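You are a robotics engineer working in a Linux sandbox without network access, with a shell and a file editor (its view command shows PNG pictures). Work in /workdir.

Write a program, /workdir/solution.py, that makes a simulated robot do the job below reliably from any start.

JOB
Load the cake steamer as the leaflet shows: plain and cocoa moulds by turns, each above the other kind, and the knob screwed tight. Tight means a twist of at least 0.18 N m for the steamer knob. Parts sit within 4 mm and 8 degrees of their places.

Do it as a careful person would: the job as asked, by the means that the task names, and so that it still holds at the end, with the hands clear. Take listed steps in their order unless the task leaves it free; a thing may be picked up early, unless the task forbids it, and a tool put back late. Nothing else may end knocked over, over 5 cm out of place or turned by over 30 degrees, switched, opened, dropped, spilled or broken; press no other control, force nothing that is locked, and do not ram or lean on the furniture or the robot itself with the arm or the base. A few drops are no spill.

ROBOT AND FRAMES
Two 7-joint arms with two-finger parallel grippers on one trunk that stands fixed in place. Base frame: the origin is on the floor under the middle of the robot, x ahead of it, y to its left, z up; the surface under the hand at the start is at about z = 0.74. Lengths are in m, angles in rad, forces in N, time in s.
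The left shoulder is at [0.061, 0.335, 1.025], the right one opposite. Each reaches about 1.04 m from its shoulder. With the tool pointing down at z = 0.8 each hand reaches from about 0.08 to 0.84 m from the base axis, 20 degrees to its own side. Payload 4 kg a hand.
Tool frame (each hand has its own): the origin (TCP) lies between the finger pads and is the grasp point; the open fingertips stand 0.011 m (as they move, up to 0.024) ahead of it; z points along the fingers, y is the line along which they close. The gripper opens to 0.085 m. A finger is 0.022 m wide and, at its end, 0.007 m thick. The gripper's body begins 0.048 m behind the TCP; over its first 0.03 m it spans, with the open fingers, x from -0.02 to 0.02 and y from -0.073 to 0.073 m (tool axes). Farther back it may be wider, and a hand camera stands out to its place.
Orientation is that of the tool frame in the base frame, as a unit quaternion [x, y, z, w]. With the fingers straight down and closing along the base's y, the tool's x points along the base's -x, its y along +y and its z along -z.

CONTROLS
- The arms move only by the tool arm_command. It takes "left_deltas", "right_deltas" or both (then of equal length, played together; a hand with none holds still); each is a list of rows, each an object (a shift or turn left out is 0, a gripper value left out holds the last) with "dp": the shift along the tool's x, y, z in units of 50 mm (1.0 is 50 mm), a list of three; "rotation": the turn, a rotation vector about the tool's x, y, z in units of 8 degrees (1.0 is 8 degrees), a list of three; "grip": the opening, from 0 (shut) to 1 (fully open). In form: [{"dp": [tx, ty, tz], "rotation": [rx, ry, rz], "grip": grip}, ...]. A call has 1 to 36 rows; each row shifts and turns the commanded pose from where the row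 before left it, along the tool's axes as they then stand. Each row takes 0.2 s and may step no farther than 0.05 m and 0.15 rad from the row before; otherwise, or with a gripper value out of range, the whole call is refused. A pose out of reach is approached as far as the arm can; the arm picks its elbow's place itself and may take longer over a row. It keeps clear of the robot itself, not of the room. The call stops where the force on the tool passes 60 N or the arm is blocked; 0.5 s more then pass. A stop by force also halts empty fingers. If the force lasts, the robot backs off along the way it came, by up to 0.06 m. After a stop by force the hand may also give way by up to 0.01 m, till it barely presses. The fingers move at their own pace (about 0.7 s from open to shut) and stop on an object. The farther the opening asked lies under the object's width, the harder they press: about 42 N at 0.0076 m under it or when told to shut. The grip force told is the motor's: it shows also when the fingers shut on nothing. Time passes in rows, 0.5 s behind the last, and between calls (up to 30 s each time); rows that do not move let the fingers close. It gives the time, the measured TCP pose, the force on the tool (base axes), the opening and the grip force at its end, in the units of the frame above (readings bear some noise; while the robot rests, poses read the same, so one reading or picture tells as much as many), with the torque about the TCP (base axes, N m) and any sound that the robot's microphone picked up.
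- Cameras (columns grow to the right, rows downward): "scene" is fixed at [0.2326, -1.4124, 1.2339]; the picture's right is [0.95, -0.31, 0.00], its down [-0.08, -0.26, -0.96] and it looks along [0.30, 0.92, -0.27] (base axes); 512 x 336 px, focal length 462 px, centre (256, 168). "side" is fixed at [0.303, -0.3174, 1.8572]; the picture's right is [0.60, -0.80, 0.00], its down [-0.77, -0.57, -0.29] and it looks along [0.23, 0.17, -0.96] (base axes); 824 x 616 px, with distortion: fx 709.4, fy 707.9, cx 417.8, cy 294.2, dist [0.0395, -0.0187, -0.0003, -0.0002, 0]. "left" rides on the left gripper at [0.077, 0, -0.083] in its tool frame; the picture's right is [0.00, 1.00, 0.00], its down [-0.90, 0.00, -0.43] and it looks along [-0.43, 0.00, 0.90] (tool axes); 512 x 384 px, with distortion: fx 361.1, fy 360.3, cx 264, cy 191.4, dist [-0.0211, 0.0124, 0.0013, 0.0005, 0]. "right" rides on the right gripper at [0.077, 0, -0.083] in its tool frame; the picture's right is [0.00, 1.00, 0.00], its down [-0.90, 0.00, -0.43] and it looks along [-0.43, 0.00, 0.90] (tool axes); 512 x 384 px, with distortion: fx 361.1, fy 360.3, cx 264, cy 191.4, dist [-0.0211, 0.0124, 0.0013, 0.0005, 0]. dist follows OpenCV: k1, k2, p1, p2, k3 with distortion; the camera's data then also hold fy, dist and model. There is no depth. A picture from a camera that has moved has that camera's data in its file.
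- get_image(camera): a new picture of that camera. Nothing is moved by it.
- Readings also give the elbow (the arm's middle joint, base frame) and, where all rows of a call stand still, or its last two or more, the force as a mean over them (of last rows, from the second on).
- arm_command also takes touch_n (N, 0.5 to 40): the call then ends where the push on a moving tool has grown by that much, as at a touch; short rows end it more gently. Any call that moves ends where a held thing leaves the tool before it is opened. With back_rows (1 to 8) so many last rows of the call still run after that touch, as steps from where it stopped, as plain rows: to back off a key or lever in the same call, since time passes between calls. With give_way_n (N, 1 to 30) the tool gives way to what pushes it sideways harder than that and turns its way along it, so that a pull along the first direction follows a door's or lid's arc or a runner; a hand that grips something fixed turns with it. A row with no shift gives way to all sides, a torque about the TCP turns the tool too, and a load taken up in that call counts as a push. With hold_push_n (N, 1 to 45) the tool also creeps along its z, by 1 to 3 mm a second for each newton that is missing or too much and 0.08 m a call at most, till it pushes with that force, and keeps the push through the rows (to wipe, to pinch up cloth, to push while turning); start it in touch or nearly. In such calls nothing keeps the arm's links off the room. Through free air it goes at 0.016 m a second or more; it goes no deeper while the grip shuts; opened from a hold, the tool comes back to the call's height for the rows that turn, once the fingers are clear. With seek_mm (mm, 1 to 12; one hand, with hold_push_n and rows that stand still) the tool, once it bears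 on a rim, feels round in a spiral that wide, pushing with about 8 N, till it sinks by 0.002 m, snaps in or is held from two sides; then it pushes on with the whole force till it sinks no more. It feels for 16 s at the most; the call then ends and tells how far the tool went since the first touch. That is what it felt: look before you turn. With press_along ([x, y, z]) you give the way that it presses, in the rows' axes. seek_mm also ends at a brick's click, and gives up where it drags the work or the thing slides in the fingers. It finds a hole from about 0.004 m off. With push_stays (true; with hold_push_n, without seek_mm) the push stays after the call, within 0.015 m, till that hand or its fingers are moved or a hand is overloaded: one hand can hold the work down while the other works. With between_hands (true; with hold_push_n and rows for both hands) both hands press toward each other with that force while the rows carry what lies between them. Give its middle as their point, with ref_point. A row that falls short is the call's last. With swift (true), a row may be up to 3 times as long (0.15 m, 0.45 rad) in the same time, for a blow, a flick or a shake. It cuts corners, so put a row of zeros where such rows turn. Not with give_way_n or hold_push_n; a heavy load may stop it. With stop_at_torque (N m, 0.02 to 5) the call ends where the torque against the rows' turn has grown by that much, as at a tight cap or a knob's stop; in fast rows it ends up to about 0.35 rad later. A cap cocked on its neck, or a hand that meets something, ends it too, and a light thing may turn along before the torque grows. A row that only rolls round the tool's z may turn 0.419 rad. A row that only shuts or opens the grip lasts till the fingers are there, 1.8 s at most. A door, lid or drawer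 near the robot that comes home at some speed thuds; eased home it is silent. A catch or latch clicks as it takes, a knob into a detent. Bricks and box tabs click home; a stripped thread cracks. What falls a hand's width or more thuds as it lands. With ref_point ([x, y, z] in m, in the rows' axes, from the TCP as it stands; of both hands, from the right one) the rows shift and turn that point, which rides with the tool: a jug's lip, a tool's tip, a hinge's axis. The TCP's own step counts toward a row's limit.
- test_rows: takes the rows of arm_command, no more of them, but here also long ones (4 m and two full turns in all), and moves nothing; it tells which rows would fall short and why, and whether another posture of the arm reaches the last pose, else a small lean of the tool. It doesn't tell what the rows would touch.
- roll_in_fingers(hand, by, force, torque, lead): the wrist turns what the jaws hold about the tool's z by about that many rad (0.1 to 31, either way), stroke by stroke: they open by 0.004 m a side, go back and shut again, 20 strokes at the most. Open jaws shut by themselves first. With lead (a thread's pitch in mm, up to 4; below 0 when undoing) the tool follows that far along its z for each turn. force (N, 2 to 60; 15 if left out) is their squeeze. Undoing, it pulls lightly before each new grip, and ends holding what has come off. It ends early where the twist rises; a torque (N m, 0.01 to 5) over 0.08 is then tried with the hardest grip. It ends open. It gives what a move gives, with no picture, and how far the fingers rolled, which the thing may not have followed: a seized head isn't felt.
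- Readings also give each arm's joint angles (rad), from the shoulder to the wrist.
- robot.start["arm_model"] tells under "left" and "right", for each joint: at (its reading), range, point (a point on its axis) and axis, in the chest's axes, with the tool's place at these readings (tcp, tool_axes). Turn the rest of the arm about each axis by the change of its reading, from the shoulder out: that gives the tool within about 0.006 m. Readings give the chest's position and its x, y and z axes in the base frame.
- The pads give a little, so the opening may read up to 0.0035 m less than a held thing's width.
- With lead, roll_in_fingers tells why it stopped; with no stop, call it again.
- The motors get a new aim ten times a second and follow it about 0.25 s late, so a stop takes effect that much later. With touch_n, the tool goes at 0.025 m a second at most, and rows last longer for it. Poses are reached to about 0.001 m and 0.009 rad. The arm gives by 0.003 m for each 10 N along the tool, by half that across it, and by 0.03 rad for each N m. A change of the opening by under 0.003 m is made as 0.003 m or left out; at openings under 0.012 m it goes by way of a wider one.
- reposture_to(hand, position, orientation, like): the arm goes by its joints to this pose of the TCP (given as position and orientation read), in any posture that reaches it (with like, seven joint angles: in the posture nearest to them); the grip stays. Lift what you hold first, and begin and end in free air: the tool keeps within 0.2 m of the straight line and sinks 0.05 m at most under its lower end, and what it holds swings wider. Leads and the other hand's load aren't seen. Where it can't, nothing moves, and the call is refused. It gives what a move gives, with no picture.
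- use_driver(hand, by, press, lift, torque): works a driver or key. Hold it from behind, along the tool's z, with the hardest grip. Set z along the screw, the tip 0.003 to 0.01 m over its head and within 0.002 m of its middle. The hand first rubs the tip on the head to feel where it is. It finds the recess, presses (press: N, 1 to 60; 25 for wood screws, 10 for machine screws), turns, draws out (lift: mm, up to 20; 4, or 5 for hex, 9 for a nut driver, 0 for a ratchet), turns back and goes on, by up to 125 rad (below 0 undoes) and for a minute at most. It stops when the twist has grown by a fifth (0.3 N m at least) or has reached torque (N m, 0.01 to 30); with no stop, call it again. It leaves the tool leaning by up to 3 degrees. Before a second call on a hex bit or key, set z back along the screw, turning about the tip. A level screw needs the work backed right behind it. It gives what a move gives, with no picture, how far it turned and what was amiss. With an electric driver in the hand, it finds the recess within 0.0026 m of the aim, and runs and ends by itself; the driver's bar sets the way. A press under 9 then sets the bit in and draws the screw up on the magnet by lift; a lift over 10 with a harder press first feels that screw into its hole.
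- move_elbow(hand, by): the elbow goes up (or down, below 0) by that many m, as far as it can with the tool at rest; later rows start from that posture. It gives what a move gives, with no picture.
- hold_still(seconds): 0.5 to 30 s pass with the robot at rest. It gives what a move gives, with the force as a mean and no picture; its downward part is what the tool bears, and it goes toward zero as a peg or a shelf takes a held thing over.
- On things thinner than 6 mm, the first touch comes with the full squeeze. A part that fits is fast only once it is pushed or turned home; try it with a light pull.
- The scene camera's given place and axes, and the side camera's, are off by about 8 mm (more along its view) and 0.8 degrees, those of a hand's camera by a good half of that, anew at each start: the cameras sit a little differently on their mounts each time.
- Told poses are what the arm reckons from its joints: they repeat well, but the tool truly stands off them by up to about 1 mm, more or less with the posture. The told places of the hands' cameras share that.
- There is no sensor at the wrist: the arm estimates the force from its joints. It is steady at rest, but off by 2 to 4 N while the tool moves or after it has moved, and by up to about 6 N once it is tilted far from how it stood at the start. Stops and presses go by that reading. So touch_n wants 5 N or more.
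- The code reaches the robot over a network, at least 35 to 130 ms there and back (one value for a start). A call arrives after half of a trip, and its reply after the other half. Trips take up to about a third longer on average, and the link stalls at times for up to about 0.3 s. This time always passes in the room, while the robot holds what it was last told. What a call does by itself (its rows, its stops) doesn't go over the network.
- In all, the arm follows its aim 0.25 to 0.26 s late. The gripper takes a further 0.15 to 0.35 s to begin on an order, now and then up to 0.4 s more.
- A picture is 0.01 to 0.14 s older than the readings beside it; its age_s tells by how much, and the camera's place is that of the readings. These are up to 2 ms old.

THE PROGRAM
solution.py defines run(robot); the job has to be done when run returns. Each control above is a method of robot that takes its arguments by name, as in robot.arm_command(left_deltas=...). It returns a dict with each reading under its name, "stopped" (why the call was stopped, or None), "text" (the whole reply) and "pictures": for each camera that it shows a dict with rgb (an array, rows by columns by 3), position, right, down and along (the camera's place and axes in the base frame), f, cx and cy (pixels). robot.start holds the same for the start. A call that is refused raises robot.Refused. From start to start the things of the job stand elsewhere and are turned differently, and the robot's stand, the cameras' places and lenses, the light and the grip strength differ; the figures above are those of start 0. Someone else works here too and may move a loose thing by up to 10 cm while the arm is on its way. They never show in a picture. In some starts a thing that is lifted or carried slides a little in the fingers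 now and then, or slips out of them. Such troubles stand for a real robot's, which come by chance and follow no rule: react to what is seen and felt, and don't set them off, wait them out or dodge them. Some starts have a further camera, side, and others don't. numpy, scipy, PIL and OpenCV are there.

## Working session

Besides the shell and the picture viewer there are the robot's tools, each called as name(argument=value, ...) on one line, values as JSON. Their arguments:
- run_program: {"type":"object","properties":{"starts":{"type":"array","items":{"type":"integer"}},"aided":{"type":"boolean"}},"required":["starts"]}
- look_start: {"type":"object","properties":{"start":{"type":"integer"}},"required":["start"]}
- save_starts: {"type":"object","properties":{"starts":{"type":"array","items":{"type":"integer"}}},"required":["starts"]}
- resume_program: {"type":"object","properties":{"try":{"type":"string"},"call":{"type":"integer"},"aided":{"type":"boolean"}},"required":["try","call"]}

Start 0 reads:
t: 0.0
left_position: [0.4417, 0.1277, 1.1172]
left_orientation: [-0.001, 1.0, 0.0, 0.001]
left_contact_force: [0.0, 0.0, 0.0]
left_torque: [0.0, 0.0, 0.0]
left_grip_width: 0.0851
left_gripper_force: 0.0
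left_joint angles: [0.169, 0.318, -0.466, 1.283, 0.143, 1.571, 2.525]
left_elbow: [0.1879, 0.314, 1.425]
right_position: [0.499, -0.2128, 1.0204]
right_orientation: [-0.002, 1.0, 0.0, -0.001]
right_contact_force: [0.0, 0.0, 0.0]
right_torque: [0.0, 0.0, 0.0]
right_grip_width: 0.0851
right_gripper_force: 0.0
right_joint angles: [-0.26, 0.494, -0.824, 1.459, 0.363, 1.347, 2.56]
right_elbow: [0.2471, -0.3871, 1.3979]
chest position: [-0.0001, -0.0001, 1.0248]
chest axes: [[1.0, 0.0004, 0.0], [-0.0004, 1.0, 0.0], [0.0, 0.0, 1.0]]
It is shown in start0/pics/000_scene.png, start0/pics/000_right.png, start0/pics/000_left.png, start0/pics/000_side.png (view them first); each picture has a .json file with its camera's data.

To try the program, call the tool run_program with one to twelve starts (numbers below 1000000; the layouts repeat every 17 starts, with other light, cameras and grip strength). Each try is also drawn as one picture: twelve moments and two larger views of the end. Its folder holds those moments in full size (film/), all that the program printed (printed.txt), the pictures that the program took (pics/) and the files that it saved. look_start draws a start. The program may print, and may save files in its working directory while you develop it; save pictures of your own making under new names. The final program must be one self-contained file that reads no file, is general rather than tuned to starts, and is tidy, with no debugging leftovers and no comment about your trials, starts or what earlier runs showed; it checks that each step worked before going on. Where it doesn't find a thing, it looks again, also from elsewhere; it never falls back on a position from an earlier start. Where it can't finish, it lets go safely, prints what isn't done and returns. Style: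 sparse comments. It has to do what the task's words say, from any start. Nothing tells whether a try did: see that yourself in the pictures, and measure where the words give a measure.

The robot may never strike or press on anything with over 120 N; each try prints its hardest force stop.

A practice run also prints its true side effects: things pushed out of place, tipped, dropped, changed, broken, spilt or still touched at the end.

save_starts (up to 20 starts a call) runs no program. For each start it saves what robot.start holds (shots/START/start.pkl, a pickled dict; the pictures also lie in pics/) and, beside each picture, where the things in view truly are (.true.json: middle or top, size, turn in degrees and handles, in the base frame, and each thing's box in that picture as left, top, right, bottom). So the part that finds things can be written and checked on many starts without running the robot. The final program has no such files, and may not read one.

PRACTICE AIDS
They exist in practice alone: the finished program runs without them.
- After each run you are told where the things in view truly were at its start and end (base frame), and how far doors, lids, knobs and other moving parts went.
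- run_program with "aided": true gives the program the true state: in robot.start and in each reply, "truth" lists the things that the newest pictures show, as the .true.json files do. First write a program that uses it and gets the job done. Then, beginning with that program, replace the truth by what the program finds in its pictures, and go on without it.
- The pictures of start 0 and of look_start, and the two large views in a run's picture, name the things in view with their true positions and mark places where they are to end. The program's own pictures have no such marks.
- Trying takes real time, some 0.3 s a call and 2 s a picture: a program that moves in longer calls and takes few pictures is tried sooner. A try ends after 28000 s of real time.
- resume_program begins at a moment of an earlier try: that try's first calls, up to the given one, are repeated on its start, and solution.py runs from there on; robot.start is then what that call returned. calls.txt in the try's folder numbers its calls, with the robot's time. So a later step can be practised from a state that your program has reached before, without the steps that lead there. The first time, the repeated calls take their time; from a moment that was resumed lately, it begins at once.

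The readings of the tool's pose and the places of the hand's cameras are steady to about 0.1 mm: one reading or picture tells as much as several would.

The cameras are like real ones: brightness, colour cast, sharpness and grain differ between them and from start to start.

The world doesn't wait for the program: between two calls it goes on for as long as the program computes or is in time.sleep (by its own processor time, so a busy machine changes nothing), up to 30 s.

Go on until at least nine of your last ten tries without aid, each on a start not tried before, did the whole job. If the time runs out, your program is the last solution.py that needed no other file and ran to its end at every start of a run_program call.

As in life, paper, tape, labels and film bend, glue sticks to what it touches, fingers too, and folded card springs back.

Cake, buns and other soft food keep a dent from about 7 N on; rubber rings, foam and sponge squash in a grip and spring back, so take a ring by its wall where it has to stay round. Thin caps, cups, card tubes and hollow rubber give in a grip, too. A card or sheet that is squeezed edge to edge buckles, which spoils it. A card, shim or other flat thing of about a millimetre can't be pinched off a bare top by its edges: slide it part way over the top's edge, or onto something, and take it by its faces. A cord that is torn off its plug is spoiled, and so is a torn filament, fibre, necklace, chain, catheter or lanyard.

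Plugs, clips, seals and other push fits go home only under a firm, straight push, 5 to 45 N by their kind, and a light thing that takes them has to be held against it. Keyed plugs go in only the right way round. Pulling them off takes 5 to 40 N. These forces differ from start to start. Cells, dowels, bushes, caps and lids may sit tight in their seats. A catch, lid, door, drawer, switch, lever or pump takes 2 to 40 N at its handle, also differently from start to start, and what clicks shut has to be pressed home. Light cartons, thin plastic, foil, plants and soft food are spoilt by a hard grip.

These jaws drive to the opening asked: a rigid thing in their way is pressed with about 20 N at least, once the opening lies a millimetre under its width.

```bash
cd /workdir; ls -laR . | head -50; cat start0/pics/*.json
```

```text
.:
total 16
drwxr-xr-x  4 agent agent 4096 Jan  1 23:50 .
drwxr-xr-x 22 root  root  4096 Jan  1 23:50 ..
drwxr-xr-x  2 agent agent 4096 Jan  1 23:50 pics
drwxr-xr-x  3 agent agent 4096 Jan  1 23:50 start0

./pics:
total 8
drwxr-xr-x 2 agent agent 4096 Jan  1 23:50 .
drwxr-xr-x 4 agent agent 4096 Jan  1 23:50 ..

./start0:
total 12
drwxr-xr-x 3 agent agent 4096 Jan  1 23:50 .
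drwxr-xr-x 4 agent agent 4096 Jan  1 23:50 ..
drwxr-xr-x 2 agent agent 4096 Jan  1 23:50 pics

./start0/pics:
total 1552
drwxr-xr-x 2 agent agent   4096 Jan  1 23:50 .
drwxr-xr-x 3 agent agent   4096 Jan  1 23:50 ..
-rw-r--r-- 1 agent agent    273 Jan  1  1970 000_left.json
-rw-r--r-- 1 agent agent 277615 Jan  1  1970 000_left.png
-rw-r--r-- 1 agent agent    274 Jan  1  1970 000_right.json
-rw-r--r-- 1 agent agent 301752 Jan  1  1970 000_right.png
-rw-r--r-- 1 agent agent    198 Jan  1  1970 000_scene.json
-rw-r--r-- 1 agent agent 271353 Jan  1  1970 000_scene.png
-rw-r--r-- 1 agent agent    278 Jan  1  1970 000_side.json
-rw-r--r-- 1 agent agent 704538 Jan  1  1970 000_side.png
{"position": [0.3642, 0.1267, 1.1991], "right": [-0.0015, 1.0, 0.0008], "down": [0.9021, 0.0011, 0.4316], "along": [0.4316, 0.0013, -0.9021], "f": 361.1, "cx": 264.0, "cy": 191.4, "fy": 360.3, "dist": [-0.0211, 0.0124, 0.0013, 0.0005, 0], "model": "radial", "age_s": 0.112}{"position": [0.4221, -0.2141, 1.1039], "right": [-0.0024, 1.0, 0.0006], "down": [0.9035, 0.0018, 0.4286], "along": [0.4286, 0.0015, -0.9035], "f": 361.1, "cx": 264.0, "cy": 191.4, "fy": 360.3, "dist": [-0.0211, 0.0124, 0.0013, 0.0005, 0], "model": "radial", "age_s": 0.114}{"position": [0.2326, -1.4124, 1.2339], "right": [0.9517, -0.3069, 0.0], "down": [-0.0833, -0.2583, -0.9625], "along": [0.2954, 0.916, -0.2714], "f": 461.6, "cx": 256.0, "cy": 168.0, "age_s": 0.091}{"position": [0.303, -0.3174, 1.8572], "right": [0.5977, -0.8017, 0.0], "down": [-0.7671, -0.5719, -0.2907], "along": [0.2331, 0.1738, -0.9568], "f": 709.4, "cx": 417.8, "cy": 294.2, "fy": 707.9, "dist": [0.0395, -0.0187, -0.0003, -0.0002, 0], "model": "radial", "age_s": 0.088}
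```

View /workdir/start0/pics/000_scene.png

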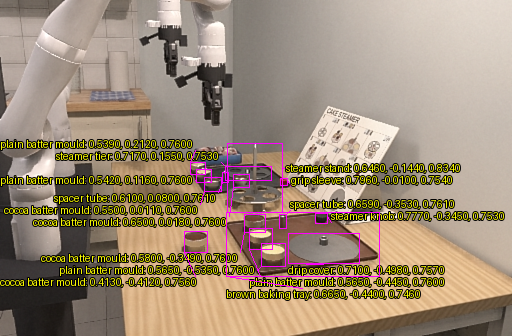

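View /workdir/start0/pics/000_right.png

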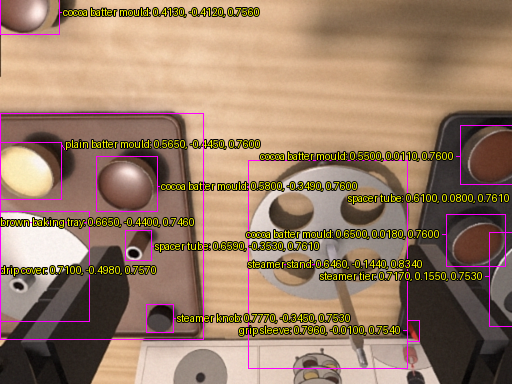

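View /workdir/start0/pics/000_left.png

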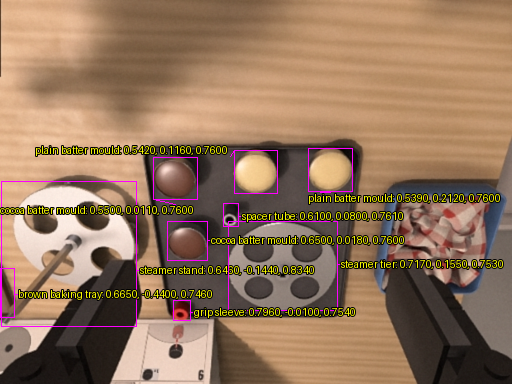

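View /workdir/start0/pics/000_side.png

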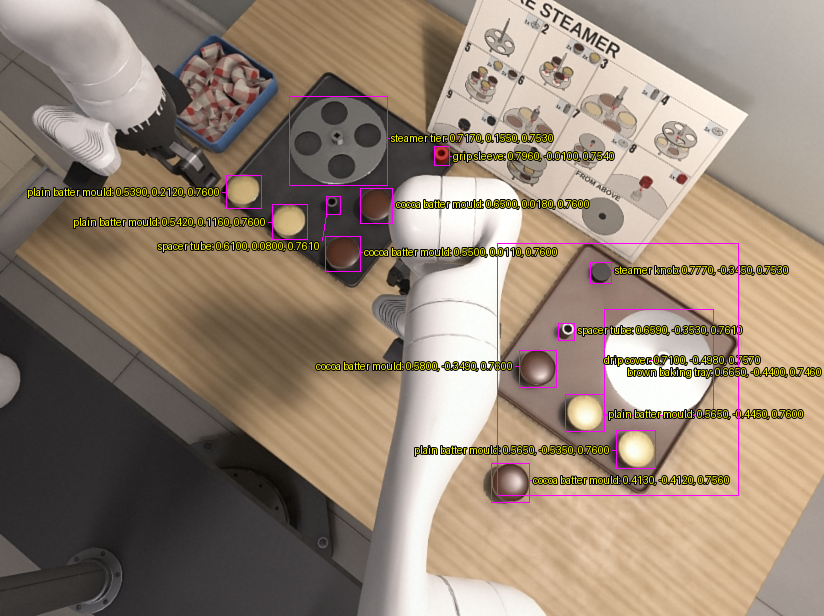

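save_starts(starts=[0,1,2,3,4,5,6,7,8,9,10,11,12,13,14,15,16])

```text
shots/0: start.pkl, pics/000_scene.true.json, pics/000_right.true.json, pics/000_left.true.json, pics/000_side.true.json
shots/1: start.pkl, pics/000_scene.true.json, pics/000_right.true.json, pics/000_left.true.json, pics/000_side.true.json
shots/2: start.pkl, pics/000_scene.true.json, pics/000_right.true.json, pics/000_left.true.json, pics/000_side.true.json
shots/3: start.pkl, pics/000_scene.true.json, pics/000_right.true.json, pics/000_left.true.json, pics/000_side.true.json
shots/4: start.pkl, pics/000_scene.true.json, pics/000_right.true.json, pics/000_left.true.json, pics/000_side.true.json
shots/5: start.pkl, pics/000_scene.true.json, pics/000_right.true.json, pics/000_left.true.json, pics/000_side.true.json
shots/6: start.pkl, pics/000_scene.true.json, pics/000_right.true.json, pics/000_left.true.json, pics/000_side.true.json
shots/7: start.pkl, pics/000_scene.true.json, pics/000_right.true.json, pics/000_left.true.json, pics/000_side.true.json
shots/8: start.pkl, pics/000_scene.true.json, pics/000_right.true.json, pics/000_left.true.json, pics/000_side.true.json
shots/9: start.pkl, pics/000_scene.true.json, pics/000_right.true.json, pics/000_left.true.json, pics/000_side.true.json
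shots/10: start.pkl, pics/000_scene.true.json, pics/000_right.true.json, pics/000_left.true.json, pics/000_side.true.json
shots/11: start.pkl, pics/000_scene.true.json, pics/000_right.true.json, pics/000_left.true.json, pics/000_side.true.json
shots/12: start.pkl, pics/000_scene.true.json, pics/000_right.true.json, pics/000_left.true.json, pics/000_side.true.json
shots/13: start.pkl, pics/000_scene.true.json, pics/000_right.true.json, pics/000_left.true.json, pics/000_side.true.json
shots/14: start.pkl, pics/000_scene.true.json, pics/000_right.true.json, pics/000_left.true.json, pics/000_side.true.json
shots/15: start.pkl, pics/000_scene.true.json, pics/000_right.true.json, pics/000_left.true.json, pics/000_side.true.json
shots/16: start.pkl, pics/000_scene.true.json, pics/000_right.true.json, pics/000_left.true.json, pics/000_side.true.json
```

```bash
cd /workdir; nproc; free -g; python3 -c "import cv2, scipy, numpy, PIL; print(cv2.__version__, scipy.__version__, numpy.__version__, PIL.__version__)"; python3 --version; pip list 2>/dev/null
```

```text
2
               total        used        free      shared  buff/cache   available
Mem:               3           0           3           0           0           3
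Swap:              0           0           0
4.12.0 1.16.1 2.3.5 12.3.0
Python 3.13.15
```

```bash
cd /workdir; cat shots/0/pics/000_side.true.json; echo; ls shots/*/pics | head -30; python3 -c "
import pickle
d=pickle.load(open('shots/0/start.pkl','rb'))
for k,v in d.items():
    if k=='pictures':
        for c,p in v.items(): print(c,{a:(b if a!='rgb' else b.shape) for a,b in p.items()})
    else: print(k,v)
"
```

```text
{"time_s": 0.0, "things": [{"name": "steamer stand", "centre": [0.646, -0.144, 0.834], "size": [0.17, 0.17, 0.189], "yaw": 4.0, "tilt": 0, "foot_top_z": [0.74, 0.929]}, {"name": "steamer tier", "centre": [0.717, 0.155, 0.753], "size": [0.17, 0.17, 0.018], "yaw": -90.0, "tilt": 0, "foot_top_z": [0.744, 0.762], "box": [289, 96, 387, 185]}, {"name": "drip cover", "centre": [0.71, -0.498, 0.757], "size": [0.17, 0.17, 0.026], "yaw": 79.0, "tilt": 0, "foot_top_z": [0.744, 0.77], "box": [604, 309, 713, 415]}, {"name": "spacer tube", "centre": [0.61, 0.08, 0.761], "size": [0.018, 0.018, 0.034], "yaw": 85.0, "tilt": 0, "foot_top_z": [0.744, 0.778], "box": [326, 196, 340, 214]}, {"name": "spacer tube", "centre": [0.659, -0.353, 0.761], "size": [0.018, 0.018, 0.034], "yaw": 180.0, "tilt": 0, "foot_top_z": [0.744, 0.778], "box": [558, 323, 574, 340]}, {"name": "grip sleeve", "centre": [0.796, -0.01, 0.754], "size": [0.024, 0.024, 0.02], "yaw": 80.0, "tilt": 0, "foot_top_z": [0.744, 0.764], "box": [434, 146, 449, 165]}, {"name": "plain batter mould", "centre": [0.542, 0.116, 0.76], "size": [0.054, 0.054, 0.033], "yaw": -164.0, "tilt": 0, "foot_top_z": [0.744, 0.777], "box": [272, 204, 307, 239]}, {"name": "cocoa batter mould", "centre": [0.55, 0.011, 0.76], "size": [0.054, 0.054, 0.033], "yaw": 135.0, "tilt": 0, "foot_top_z": [0.744, 0.777], "box": [325, 236, 360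, 271]}, {"name": "cocoa batter mould", "centre": [0.65, 0.018, 0.76], "size": [0.054, 0.054, 0.033], "yaw": -90.0, "tilt": 0, "foot_top_z": [0.744, 0.777], "box": [360, 188, 392, 223]}, {"name": "plain batter mould", "centre": [0.539, 0.212, 0.76], "size": [0.054, 0.054, 0.033], "yaw": -11.0, "tilt": 0, "foot_top_z": [0.744, 0.777], "box": [226, 175, 261, 208]}, {"name": "cocoa batter mould", "centre": [0.58, -0.349, 0.76], "size": [0.054, 0.054, 0.033], "yaw": 161.0, "tilt": 0, "foot_top_z": [0.744, 0.777], "box": [519, 350, 556, 387]}, {"name": "plain batter mould", "centre": [0.565, -0.535, 0.76], "size": [0.054, 0.054, 0.033], "yaw": -90.0, "tilt": 0, "foot_top_z": [0.744, 0.777], "box": [616, 430, 655, 468]}, {"name": "plain batter mould", "centre": [0.565, -0.445, 0.76], "size": [0.054, 0.054, 0.033], "yaw": -90.0, "tilt": 0, "foot_top_z": [0.744, 0.777], "box": [565, 394, 604, 431]}, {"name": "cocoa batter mould", "centre": [0.413, -0.412, 0.756], "size": [0.054, 0.054, 0.033], "yaw": -82.0, "tilt": 0, "foot_top_z": [0.74, 0.773], "box": [491, 463, 529, 502]}, {"name": "steamer knob", "centre": [0.777, -0.345, 0.753], "size": [0.032, 0.032, 0.018], "yaw": -90.0, "tilt": 0, "foot_top_z": [0.744, 0.762], "box": [590, 262, 611, 283]}, {"name": "brown baking tray", "centre": [0.665, -0.44, 0.746], "size": [0.29, 0.3, 0.012], "yaw": -90.0, "tilt": 0, "foot_top_z": [0.74, 0.752], "box": [497, 243, 738, 495]}]}
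shots/0/pics:
000_left.json
000_left.png
000_left.true.json
000_right.json
000_right.png
000_right.true.json
000_scene.json
000_scene.png
000_scene.true.json
000_side.json
000_side.png
000_side.true.json

shots/1/pics:
000_left.json
000_left.png
000_left.true.json
000_right.json
000_right.png
000_right.true.json
000_scene.json
000_scene.png
000_scene.true.json
000_side.json
000_side.png
000_side.true.json

shots/10/pics:
000_left.json
stopped None
text t: 0.0
left_position: [0.4417, 0.1277, 1.1172]
left_orientation: [-0.001, 1.0, 0.0, 0.001]
left_contact_force: [0.0, 0.0, 0.0]
left_torque: [0.0, 0.0, 0.0]
left_grip_width: 0.0851
left_gripper_force: 0.0
left_joint angles: [0.169, 0.318, -0.466, 1.283, 0.143, 1.571, 2.525]
left_elbow: [0.1879, 0.314, 1.425]
right_position: [0.499, -0.2128, 1.0204]
right_orientation: [-0.002, 1.0, 0.0, -0.001]
right_contact_force: [0.0, 0.0, 0.0]
right_torque: [0.0, 0.0, 0.0]
right_grip_width: 0.0851
right_gripper_force: 0.0
right_joint angles: [-0.26, 0.494, -0.824, 1.459, 0.363, 1.347, 2.56]
right_elbow: [0.2471, -0.3871, 1.3979]
chest position: [-0.0001, -0.0001, 1.0248]
chest axes: [[1.0, 0.0004, 0.0], [-0.0004, 1.0, 0.0], [0.0, 0.0, 1.0]]
t 0.0
left_position [0.4417, 0.1277, 1.1172]
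left_orientation [-0.001, 1.0, 0.0, 0.001]
left_contact_force [0.0, 0.0, 0.0]
left_torque [0.0, 0.0, 0.0]
left_grip_width 0.0851
left_gripper_force 0.0
left_joint angles [0.169, 0.318, -0.466, 1.283, 0.143, 1.571, 2.525]
left_elbow [0.1879, 0.314, 1.425]
right_position [0.499, -0.2128, 1.0204]
right_orientation [-0.002, 1.0, 0.0, -0.001]
right_contact_force [0.0, 0.0, 0.0]
right_torque [0.0, 0.0, 0.0]
right_grip_width 0.0851
right_gripper_force 0.0
right_joint angles [-0.26, 0.494, -0.824, 1.459, 0.363, 1.347, 2.56]
right_elbow [0.2471, -0.3871, 1.3979]
chest position [-0.0001, -0.0001, 1.0248]
chest axes [[1.0, 0.0004, 0.0], [-0.0004, 1.0, 0.0], [0.0, 0.0, 1.0]]
scene {'position': array([ 0.2326, -1.4124,  1.2339]), 'right': array([ 0.9517, -0.3069,  0.    ]), 'down': array([-0.0833, -0.2583, -0.9625]), 'along': array([ 0.2954,  0.916 , -0.2714]), 'f': 461.6, 'cx': 256.0, 'cy': 168.0, 'age_s': 0.091, 'rgb': (336, 512, 3)}
right {'position': array([ 0.4221, -0.2141,  1.1039]), 'right': array([-2.4e-03,  1.0e+00,  6.0e-04]), 'down': array([0.9035, 0.0018, 0.4286]), 'along': array([ 0.4286,  0.0015, -0.9035]), 'f': 361.1, 'cx': 264.0, 'cy': 191.4, 'fy': 360.3, 'dist': array([-0.0211,  0.0124,  0.0013,  0.0005,  0.    ]), 'model': 'radial', 'age_s': 0.114, 'rgb': (384, 512, 3)}
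left {'position': array([0.3642, 0.1267, 1.1991]), 'right': array([-1.5e-03,  1.0e+00,  8.0e-04]), 'down': array([0.9021, 0.0011, 0.4316]), 'along': array([ 0.4316,  0.0013, -0.9021]), 'f': 361.1, 'cx': 264.0, 'cy': 191.4, 'fy': 360.3, 'dist': array([-0.0211,  0.0124,  0.0013,  0.0005,  0.    ]), 'model': 'radial', 'age_s': 0.112, 'rgb': (384, 512, 3)}
side {'position': array([ 0.303 , -0.3174,  1.8572]), 'right': array([ 0.5977, -0.8017,  0.    ]), 'down': array([-0.7671, -0.5719, -0.2907]), 'along': array([ 0.2331,  0.1738, -0.9568]), 'f': 709.4, 'cx': 417.8, 'cy': 294.2, 'fy': 707.9, 'dist': array([ 0.0395, -0.0187, -0.0003, -0.0002,  0.    ]), 'model': 'radial', 'age_s': 0.088, 'rgb': (616, 824, 3)}
arm_model {'left': {'at': [0.16895, 0.318, -0.46635, 1.28317, 0.14259, 1.57045, 2.52549], 'range': [[-3.05433, 3.05433], [-2.19911, 2.19911], [-3.05433, 3.05433], [0.03491, 2.53073], [-3.05433, 3.05433], [-2.04204, 2.04204], [-3.05433, 3.05433]], 'point': [[0.06, 0.33, -0.1284], [0.0609, 0.3353, 0.0], [0.1268, 0.3305, 0.1998], [0.188, 0.3143, 0.4006], [0.3547, 0.1889, 0.4018], [0.4411, 0.1277, 0.4019], [0.4414, 0.1276, 0.2345]], 'axis': [[0.0, 0.0, -1.0], [0.1682, 0.9858, 0.0], [0.3082, -0.0526, 0.9499], [0.5712, 0.8087, -0.1406], [0.8169, -0.5767, 0.0015], [0.5767, 0.8169, 0.0015], [0.0024, 0.0002, -1.0]], 'slides': [False, False, False, False, False, False, False], 'tcp': [0.4417, 0.1276, 0.0924], 'tool_axes': [[-1.0, -0.0014, -0.0024], [-0.0014, 1.0, 0.0002], [0.0024, 0.0002, -1.0]]}, 'right': {'at': [-0.26075, 0.4934, -0.82327, 1.45962, 0.3639, 1.34757, 2.56075], 'range': [[-3.05433, 3.05433], [-2.19911, 2.19911], [-3.05433, 3.05433], [0.03491, 2.53073], [-3.05433, 3.05433], [-2.04204, 2.04204], [-3.05433, 3.05433]], 'point': [[0.06, -0.33, -0.1284], [0.0586, -0.3352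, 0.0], [0.1533, -0.367, 0.1853], [0.2467, -0.3875, 0.3728], [0.4134, -0.2702, 0.3287], [0.4995, -0.2132, 0.3051], [0.4992, -0.2131, 0.1377]], 'axis': [[0.0, 0.0, 1.0], [0.2578, 0.9662, 0.0], [-0.4576, 0.1221, -0.8807], [-0.4488, 0.8234, 0.3474], [-0.8136, -0.5373, 0.2223], [-0.551, 0.8345, 0.0004], [0.0011, 0.0002, 1.0]], 'slides': [False, False, False, False, False, False, False], 'tcp': [0.4991, -0.2131, -0.0044], 'tool_axes': [[-1.0, -0.0027, 0.0011], [-0.0027, 1.0, -0.0002], [-0.0011, -0.0002, -1.0]]}}
```

```bash
cd /workdir; python3 -c "
import pickle,json,glob,cv2,numpy as np
for s in range(17):
    d=pickle.load(open(f'shots/{s}/start.pkl','rb'))
    print('==',s,list(d['pictures']),d['left_position'],d['right_position'],d['chest position'],d['chest axes'][0])
    seen={}
    for f in glob.glob(f'shots/{s}/pics/*.true.json'):
        for t in json.load(open(f))['things']:
            seen[(t['name'],tuple(t['centre']))]=t
    for k in sorted(seen): t=seen[k];print('   ',t['name'],t['centre'],t['size'],t['yaw'],t['tilt'],t['foot_top_z'], {a:b for a,b in t.items() if a not in ('name','centre','size','yaw','tilt','foot_top_z','box')} or '')
" > truth_all.txt; head -90 truth_all.txt
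```

```text
== 0 ['scene', 'right', 'left', 'side'] [0.4417, 0.1277, 1.1172] [0.499, -0.2128, 1.0204] [-0.0001, -0.0001, 1.0248] [1.0, 0.0004, 0.0]
    brown baking tray [0.665, -0.44, 0.746] [0.29, 0.3, 0.012] -90.0 0 [0.74, 0.752] 
    cocoa batter mould [0.413, -0.412, 0.756] [0.054, 0.054, 0.033] -82.0 0 [0.74, 0.773] 
    cocoa batter mould [0.55, 0.011, 0.76] [0.054, 0.054, 0.033] 135.0 0 [0.744, 0.777] 
    cocoa batter mould [0.58, -0.349, 0.76] [0.054, 0.054, 0.033] 161.0 0 [0.744, 0.777] 
    cocoa batter mould [0.65, 0.018, 0.76] [0.054, 0.054, 0.033] -90.0 0 [0.744, 0.777] 
    drip cover [0.71, -0.498, 0.757] [0.17, 0.17, 0.026] 79.0 0 [0.744, 0.77] 
    grip sleeve [0.796, -0.01, 0.754] [0.024, 0.024, 0.02] 80.0 0 [0.744, 0.764] 
    plain batter mould [0.539, 0.212, 0.76] [0.054, 0.054, 0.033] -11.0 0 [0.744, 0.777] 
    plain batter mould [0.542, 0.116, 0.76] [0.054, 0.054, 0.033] -164.0 0 [0.744, 0.777] 
    plain batter mould [0.565, -0.535, 0.76] [0.054, 0.054, 0.033] -90.0 0 [0.744, 0.777] 
    plain batter mould [0.565, -0.445, 0.76] [0.054, 0.054, 0.033] -90.0 0 [0.744, 0.777] 
    spacer tube [0.61, 0.08, 0.761] [0.018, 0.018, 0.034] 85.0 0 [0.744, 0.778] 
    spacer tube [0.659, -0.353, 0.761] [0.018, 0.018, 0.034] 180.0 0 [0.744, 0.778] 
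    steamer knob [0.777, -0.345, 0.753] [0.032, 0.032, 0.018] -90.0 0 [0.744, 0.762] 
    steamer stand [0.646, -0.144, 0.834] [0.17, 0.17, 0.189] 4.0 0 [0.74, 0.929] 
    steamer tier [0.717, 0.155, 0.753] [0.17, 0.17, 0.018] -90.0 0 [0.744, 0.762] 
== 1 ['scene', 'right', 'left', 'side'] [0.482, 0.2511, 1.0684] [0.5, -0.2126, 1.0532] [0.0, 0.0001, 1.025] [1.0, 0.0, 0.0]
    brown baking tray [0.715, -0.29, 0.746] [0.29, 0.3, 0.012] -90.0 0 [0.74, 0.752] 
    cocoa batter mould [0.519, -0.175, 0.756] [0.054, 0.054, 0.033] -47.0 0 [0.74, 0.773] 
    cocoa batter mould [0.588, 0.174, 0.76] [0.054, 0.054, 0.033] -29.0 0 [0.744, 0.777] 
    cocoa batter mould [0.683, 0.176, 0.76] [0.054, 0.054, 0.033] 11.0 0 [0.744, 0.777] 
    cocoa batter mould [0.7, -0.198, 0.76] [0.054, 0.054, 0.033] -90.0 0 [0.744, 0.777] 
    drip cover [0.767, -0.335, 0.757] [0.17, 0.17, 0.026] -90.0 0 [0.744, 0.77] 
    grip sleeve [0.827, 0.165, 0.754] [0.024, 0.024, 0.02] -90.0 0 [0.744, 0.764] 
    plain batter mould [0.602, -0.312, 0.76] [0.054, 0.054, 0.033] -163.0 0 [0.744, 0.777] 
    plain batter mould [0.615, -0.385, 0.76] [0.054, 0.054, 0.033] -90.0 0 [0.744, 0.777] 
    plain batter mould [0.615, 0.355, 0.76] [0.054, 0.054, 0.033] -90.0 0 [0.744, 0.777] 
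    plain batter mould [0.616, 0.281, 0.76] [0.054, 0.054, 0.033] -93.0 0 [0.744, 0.777] 
    spacer tube [0.756, 0.131, 0.761] [0.018, 0.018, 0.034] 102.0 0 [0.744, 0.778] 
    spacer tube [0.762, -0.212, 0.761] [0.018, 0.018, 0.034] 99.0 0 [0.744, 0.778] 
    steamer knob [0.834, -0.077, 0.749] [0.032, 0.032, 0.018] -69.0 0 [0.74, 0.758] 
    steamer stand [0.685, -0.036, 0.834] [0.17, 0.17, 0.189] 85.0 0 [0.74, 0.929] 
    steamer tier [0.767, 0.305, 0.753] [0.17, 0.17, 0.018] -90.0 0 [0.744, 0.762] 
== 2 ['scene', 'right', 'left', 'side'] [0.4085, 0.2108, 1.0821] [0.4274, -0.1705, 1.098] [-0.0001, -0.0001, 1.0248] [1.0, 0.0004, 0.0]
    black baking tray [0.603, 0.232, 0.746] [0.29, 0.3, 0.012] -91.0 0 [0.74, 0.752] 
    cocoa batter mould [0.379, -0.242, 0.756] [0.054, 0.054, 0.033] -1.0 0 [0.74, 0.773] 
    cocoa batter mould [0.501, 0.149, 0.76] [0.054, 0.054, 0.033] -91.0 0 [0.744, 0.777] 
    cocoa batter mould [0.586, 0.14, 0.76] [0.054, 0.054, 0.033] -91.0 0 [0.744, 0.777] 
    cocoa batter mould [0.609, -0.227, 0.76] [0.054, 0.054, 0.033] -122.0 0 [0.744, 0.777] 
    drip cover [0.667, -0.385, 0.757] [0.17, 0.17, 0.026] -90.0 0 [0.744, 0.77] 
    grip sleeve [0.73, 0.14, 0.754] [0.024, 0.024, 0.02] -96.0 0 [0.744, 0.764] 
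    plain batter mould [0.495, 0.313, 0.76] [0.054, 0.054, 0.033] 162.0 0 [0.744, 0.777] 
    plain batter mould [0.503, 0.239, 0.76] [0.054, 0.054, 0.033] -91.0 0 [0.744, 0.777] 
    plain batter mould [0.515, -0.435, 0.76] [0.054, 0.054, 0.033] -90.0 0 [0.744, 0.777] 
    plain batter mould [0.534, -0.326, 0.76] [0.054, 0.054, 0.033] -85.0 0 [0.744, 0.777] 
    spacer tube [0.669, 0.123, 0.761] [0.018, 0.018, 0.034] 114.0 0 [0.744, 0.778] 
    spacer tube [0.673, -0.218, 0.761] [0.018, 0.018, 0.034] 160.0 0 [0.744, 0.778] 
    steamer knob [0.727, -0.245, 0.753] [0.032, 0.032, 0.018] -90.0 0 [0.744, 0.762] 
    steamer stand [0.622, -0.062, 0.834] [0.17, 0.17, 0.189] 81.0 0 [0.74, 0.929] 
    steamer tier [0.656, 0.275, 0.753] [0.17, 0.17, 0.018] -91.0 0 [0.744, 0.762] 
== 3 ['scene', 'right', 'left', 'side'] [0.4155, 0.1969, 1.1155] [0.4223, -0.1823, 1.0802] [0.0002, -0.0001, 1.0248] [1.0, 0.0, 0.0]
    brown baking tray [0.615, -0.34, 0.746] [0.29, 0.3, 0.012] -90.0 0 [0.74, 0.752] 
    cocoa batter mould [0.407, -0.23, 0.756] [0.054, 0.054, 0.033] 110.0 0 [0.74, 0.773] 
    cocoa batter mould [0.5, 0.095, 0.76] [0.054, 0.054, 0.033] -170.0 0 [0.744, 0.777] 
    cocoa batter mould [0.597, 0.092, 0.76] [0.054, 0.054, 0.033] -113.0 0 [0.744, 0.777] 
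    cocoa batter mould [0.6, -0.248, 0.76] [0.054, 0.054, 0.033] -90.0 0 [0.744, 0.777] 
    drip cover [0.667, -0.385, 0.757] [0.17, 0.17, 0.026] -90.0 0 [0.744, 0.77] 
    grip sleeve [0.727, 0.1, 0.754] [0.024, 0.024, 0.02] -179.0 0 [0.744, 0.764] 
    plain batter mould [0.515, -0.435, 0.76] [0.054, 0.054, 0.033] -90.0 0 [0.744, 0.777] 
    plain batter mould [0.515, 0.215, 0.76] [0.054, 0.054, 0.033] -90.0 0 [0.744, 0.777] 
    plain batter mould [0.515, 0.305, 0.76] [0.054, 0.054, 0.033] -90.0 0 [0.744, 0.777] 
    plain batter mould [0.528, -0.347, 0.76] [0.054, 0.054, 0.033] -36.0 0 [0.744, 0.777] 
    spacer tube [0.665, 0.104, 0.761] [0.018, 0.018, 0.034] -57.0 0 [0.744, 0.778] 
    spacer tube [0.67, -0.245, 0.761] [0.018, 0.018, 0.034] -90.0 0 [0.744, 0.778] 
    steamer knob [0.739, -0.231, 0.753] [0.032, 0.032, 0.018] 147.0 0 [0.744, 0.762] 
    steamer stand [0.651, -0.077, 0.834] [0.17, 0.17, 0.189] 81.0 0 [0.74, 0.929] 
    steamer tier [0.667, 0.255, 0.753] [0.17, 0.17, 0.018] -90.0 0 [0.744, 0.762] 
== 4 ['scene', 'right', 'left', 'side'] [0.4103, 0.2067, 1.1035] [0.4282, -0.1684, 1.0683] [0.0, 0.0001, 1.0248] [1.0, 0.0004, 0.0]
    cocoa batter mould [0.464, -0.249, 0.756] [0.054, 0.054, 0.033] 55.0 0 [0.74, 0.773] 
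    cocoa batter mould [0.625, 0.113, 0.76] [0.054, 0.054, 0.033] -71.0 0 [0.744, 0.777] 
    cocoa batter mould [0.7, -0.248, 0.76] [0.054, 0.054, 0.033] -90.0 0 [0.744, 0.777] 
    cocoa batter mould [0.7, 0.118, 0.76] [0.054, 0.054, 0.033] -90.0 0 [0.744, 0.777] 
    drip cover [0.767, -0.385, 0.757] [0.17, 0.17, 0.026] -90.0 0 [0.744, 0.77] 
    grip sleeve [0.827, 0.115, 0.754] [0.024, 0.024, 0.02] -90.0 0 [0.744, 0.764] 
    plain batter mould [0.593, 0.249, 0.76] [0.054, 0.054, 0.033] 91.0 0 [0.744, 0.777] 
    plain batter mould [0.601, 0.331, 0.76] [0.054, 0.054, 0.033] -5.0 0 [0.744, 0.777] 
    plain batter mould [0.615, -0.435, 0.76] [0.054, 0.054, 0.033] -90.0 0 [0.744, 0.777] 
    plain batter mould [0.615, -0.345, 0.76] [0.054, 0.054, 0.033] -90.0 0 [0.744, 0.777] 
    spacer tube [0.77, -0.245, 0.761] [0.018, 0.018, 0.034] -90.0 0 [0.744, 0.778] 
    spacer tube [0.77, 0.115, 0.761] [0.018, 0.018, 0.034] -90.0 0 [0.744, 0.778] 
    steamer knob [0.837, -0.223, 0.753] [0.032, 0.032, 0.018] 156.0 0 [0.744, 0.762] 
    steamer stand [0.669, -0.061, 0.834] [0.17, 0.17, 0.189] 88.0 0 [0.74, 0.929] 
    steamer tier [0.767, 0.255, 0.753] [0.17, 0.17, 0.018] -90.0 0 [0.744, 0.762] 
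== 5 ['scene', 'right', 'left', 'side'] [0.4636, 0.2833, 1.069] [0.4496, -0.0925, 1.0677] [0.0, 0.0001, 1.0246] [1.0, 0.0, 0.0]
    black baking tray [0.665, 0.26, 0.746] [0.29, 0.3, 0.012] -90.0 0 [0.74, 0.752] 
    cocoa batter mould [0.557, 0.14, 0.76] [0.054, 0.054, 0.033] -97.0 0 [0.744, 0.777] 
    cocoa batter mould [0.565, -0.205, 0.76] [0.054, 0.054, 0.033] -90.0 0 [0.744, 0.777] 
    cocoa batter mould [0.65, -0.198, 0.76] [0.054, 0.054, 0.033] -90.0 0 [0.744, 0.777] 
    cocoa batter mould [0.65, 0.168, 0.76] [0.054, 0.054, 0.033] -90.0 0 [0.744, 0.777] 
```

```bash
cd /workdir; mkdir -p v; python3 -c "
import cv2,numpy as np
ims=[cv2.imread(f'shots/{s}/pics/000_side.png') for s in range(17)]
for k in range(0,17,6):
    a=[cv2.resize(i,(660,494)) for i in ims[k:k+6] if i is not None]
    while len(a)<6:a.append(np.zeros((494,660,3),np.uint8))
    cv2.imwrite(f'v/side{k}.jpg',np.vstack([np.hstack(a[:3]),np.hstack(a[3:])]))
"
```

```text
(no output)
```

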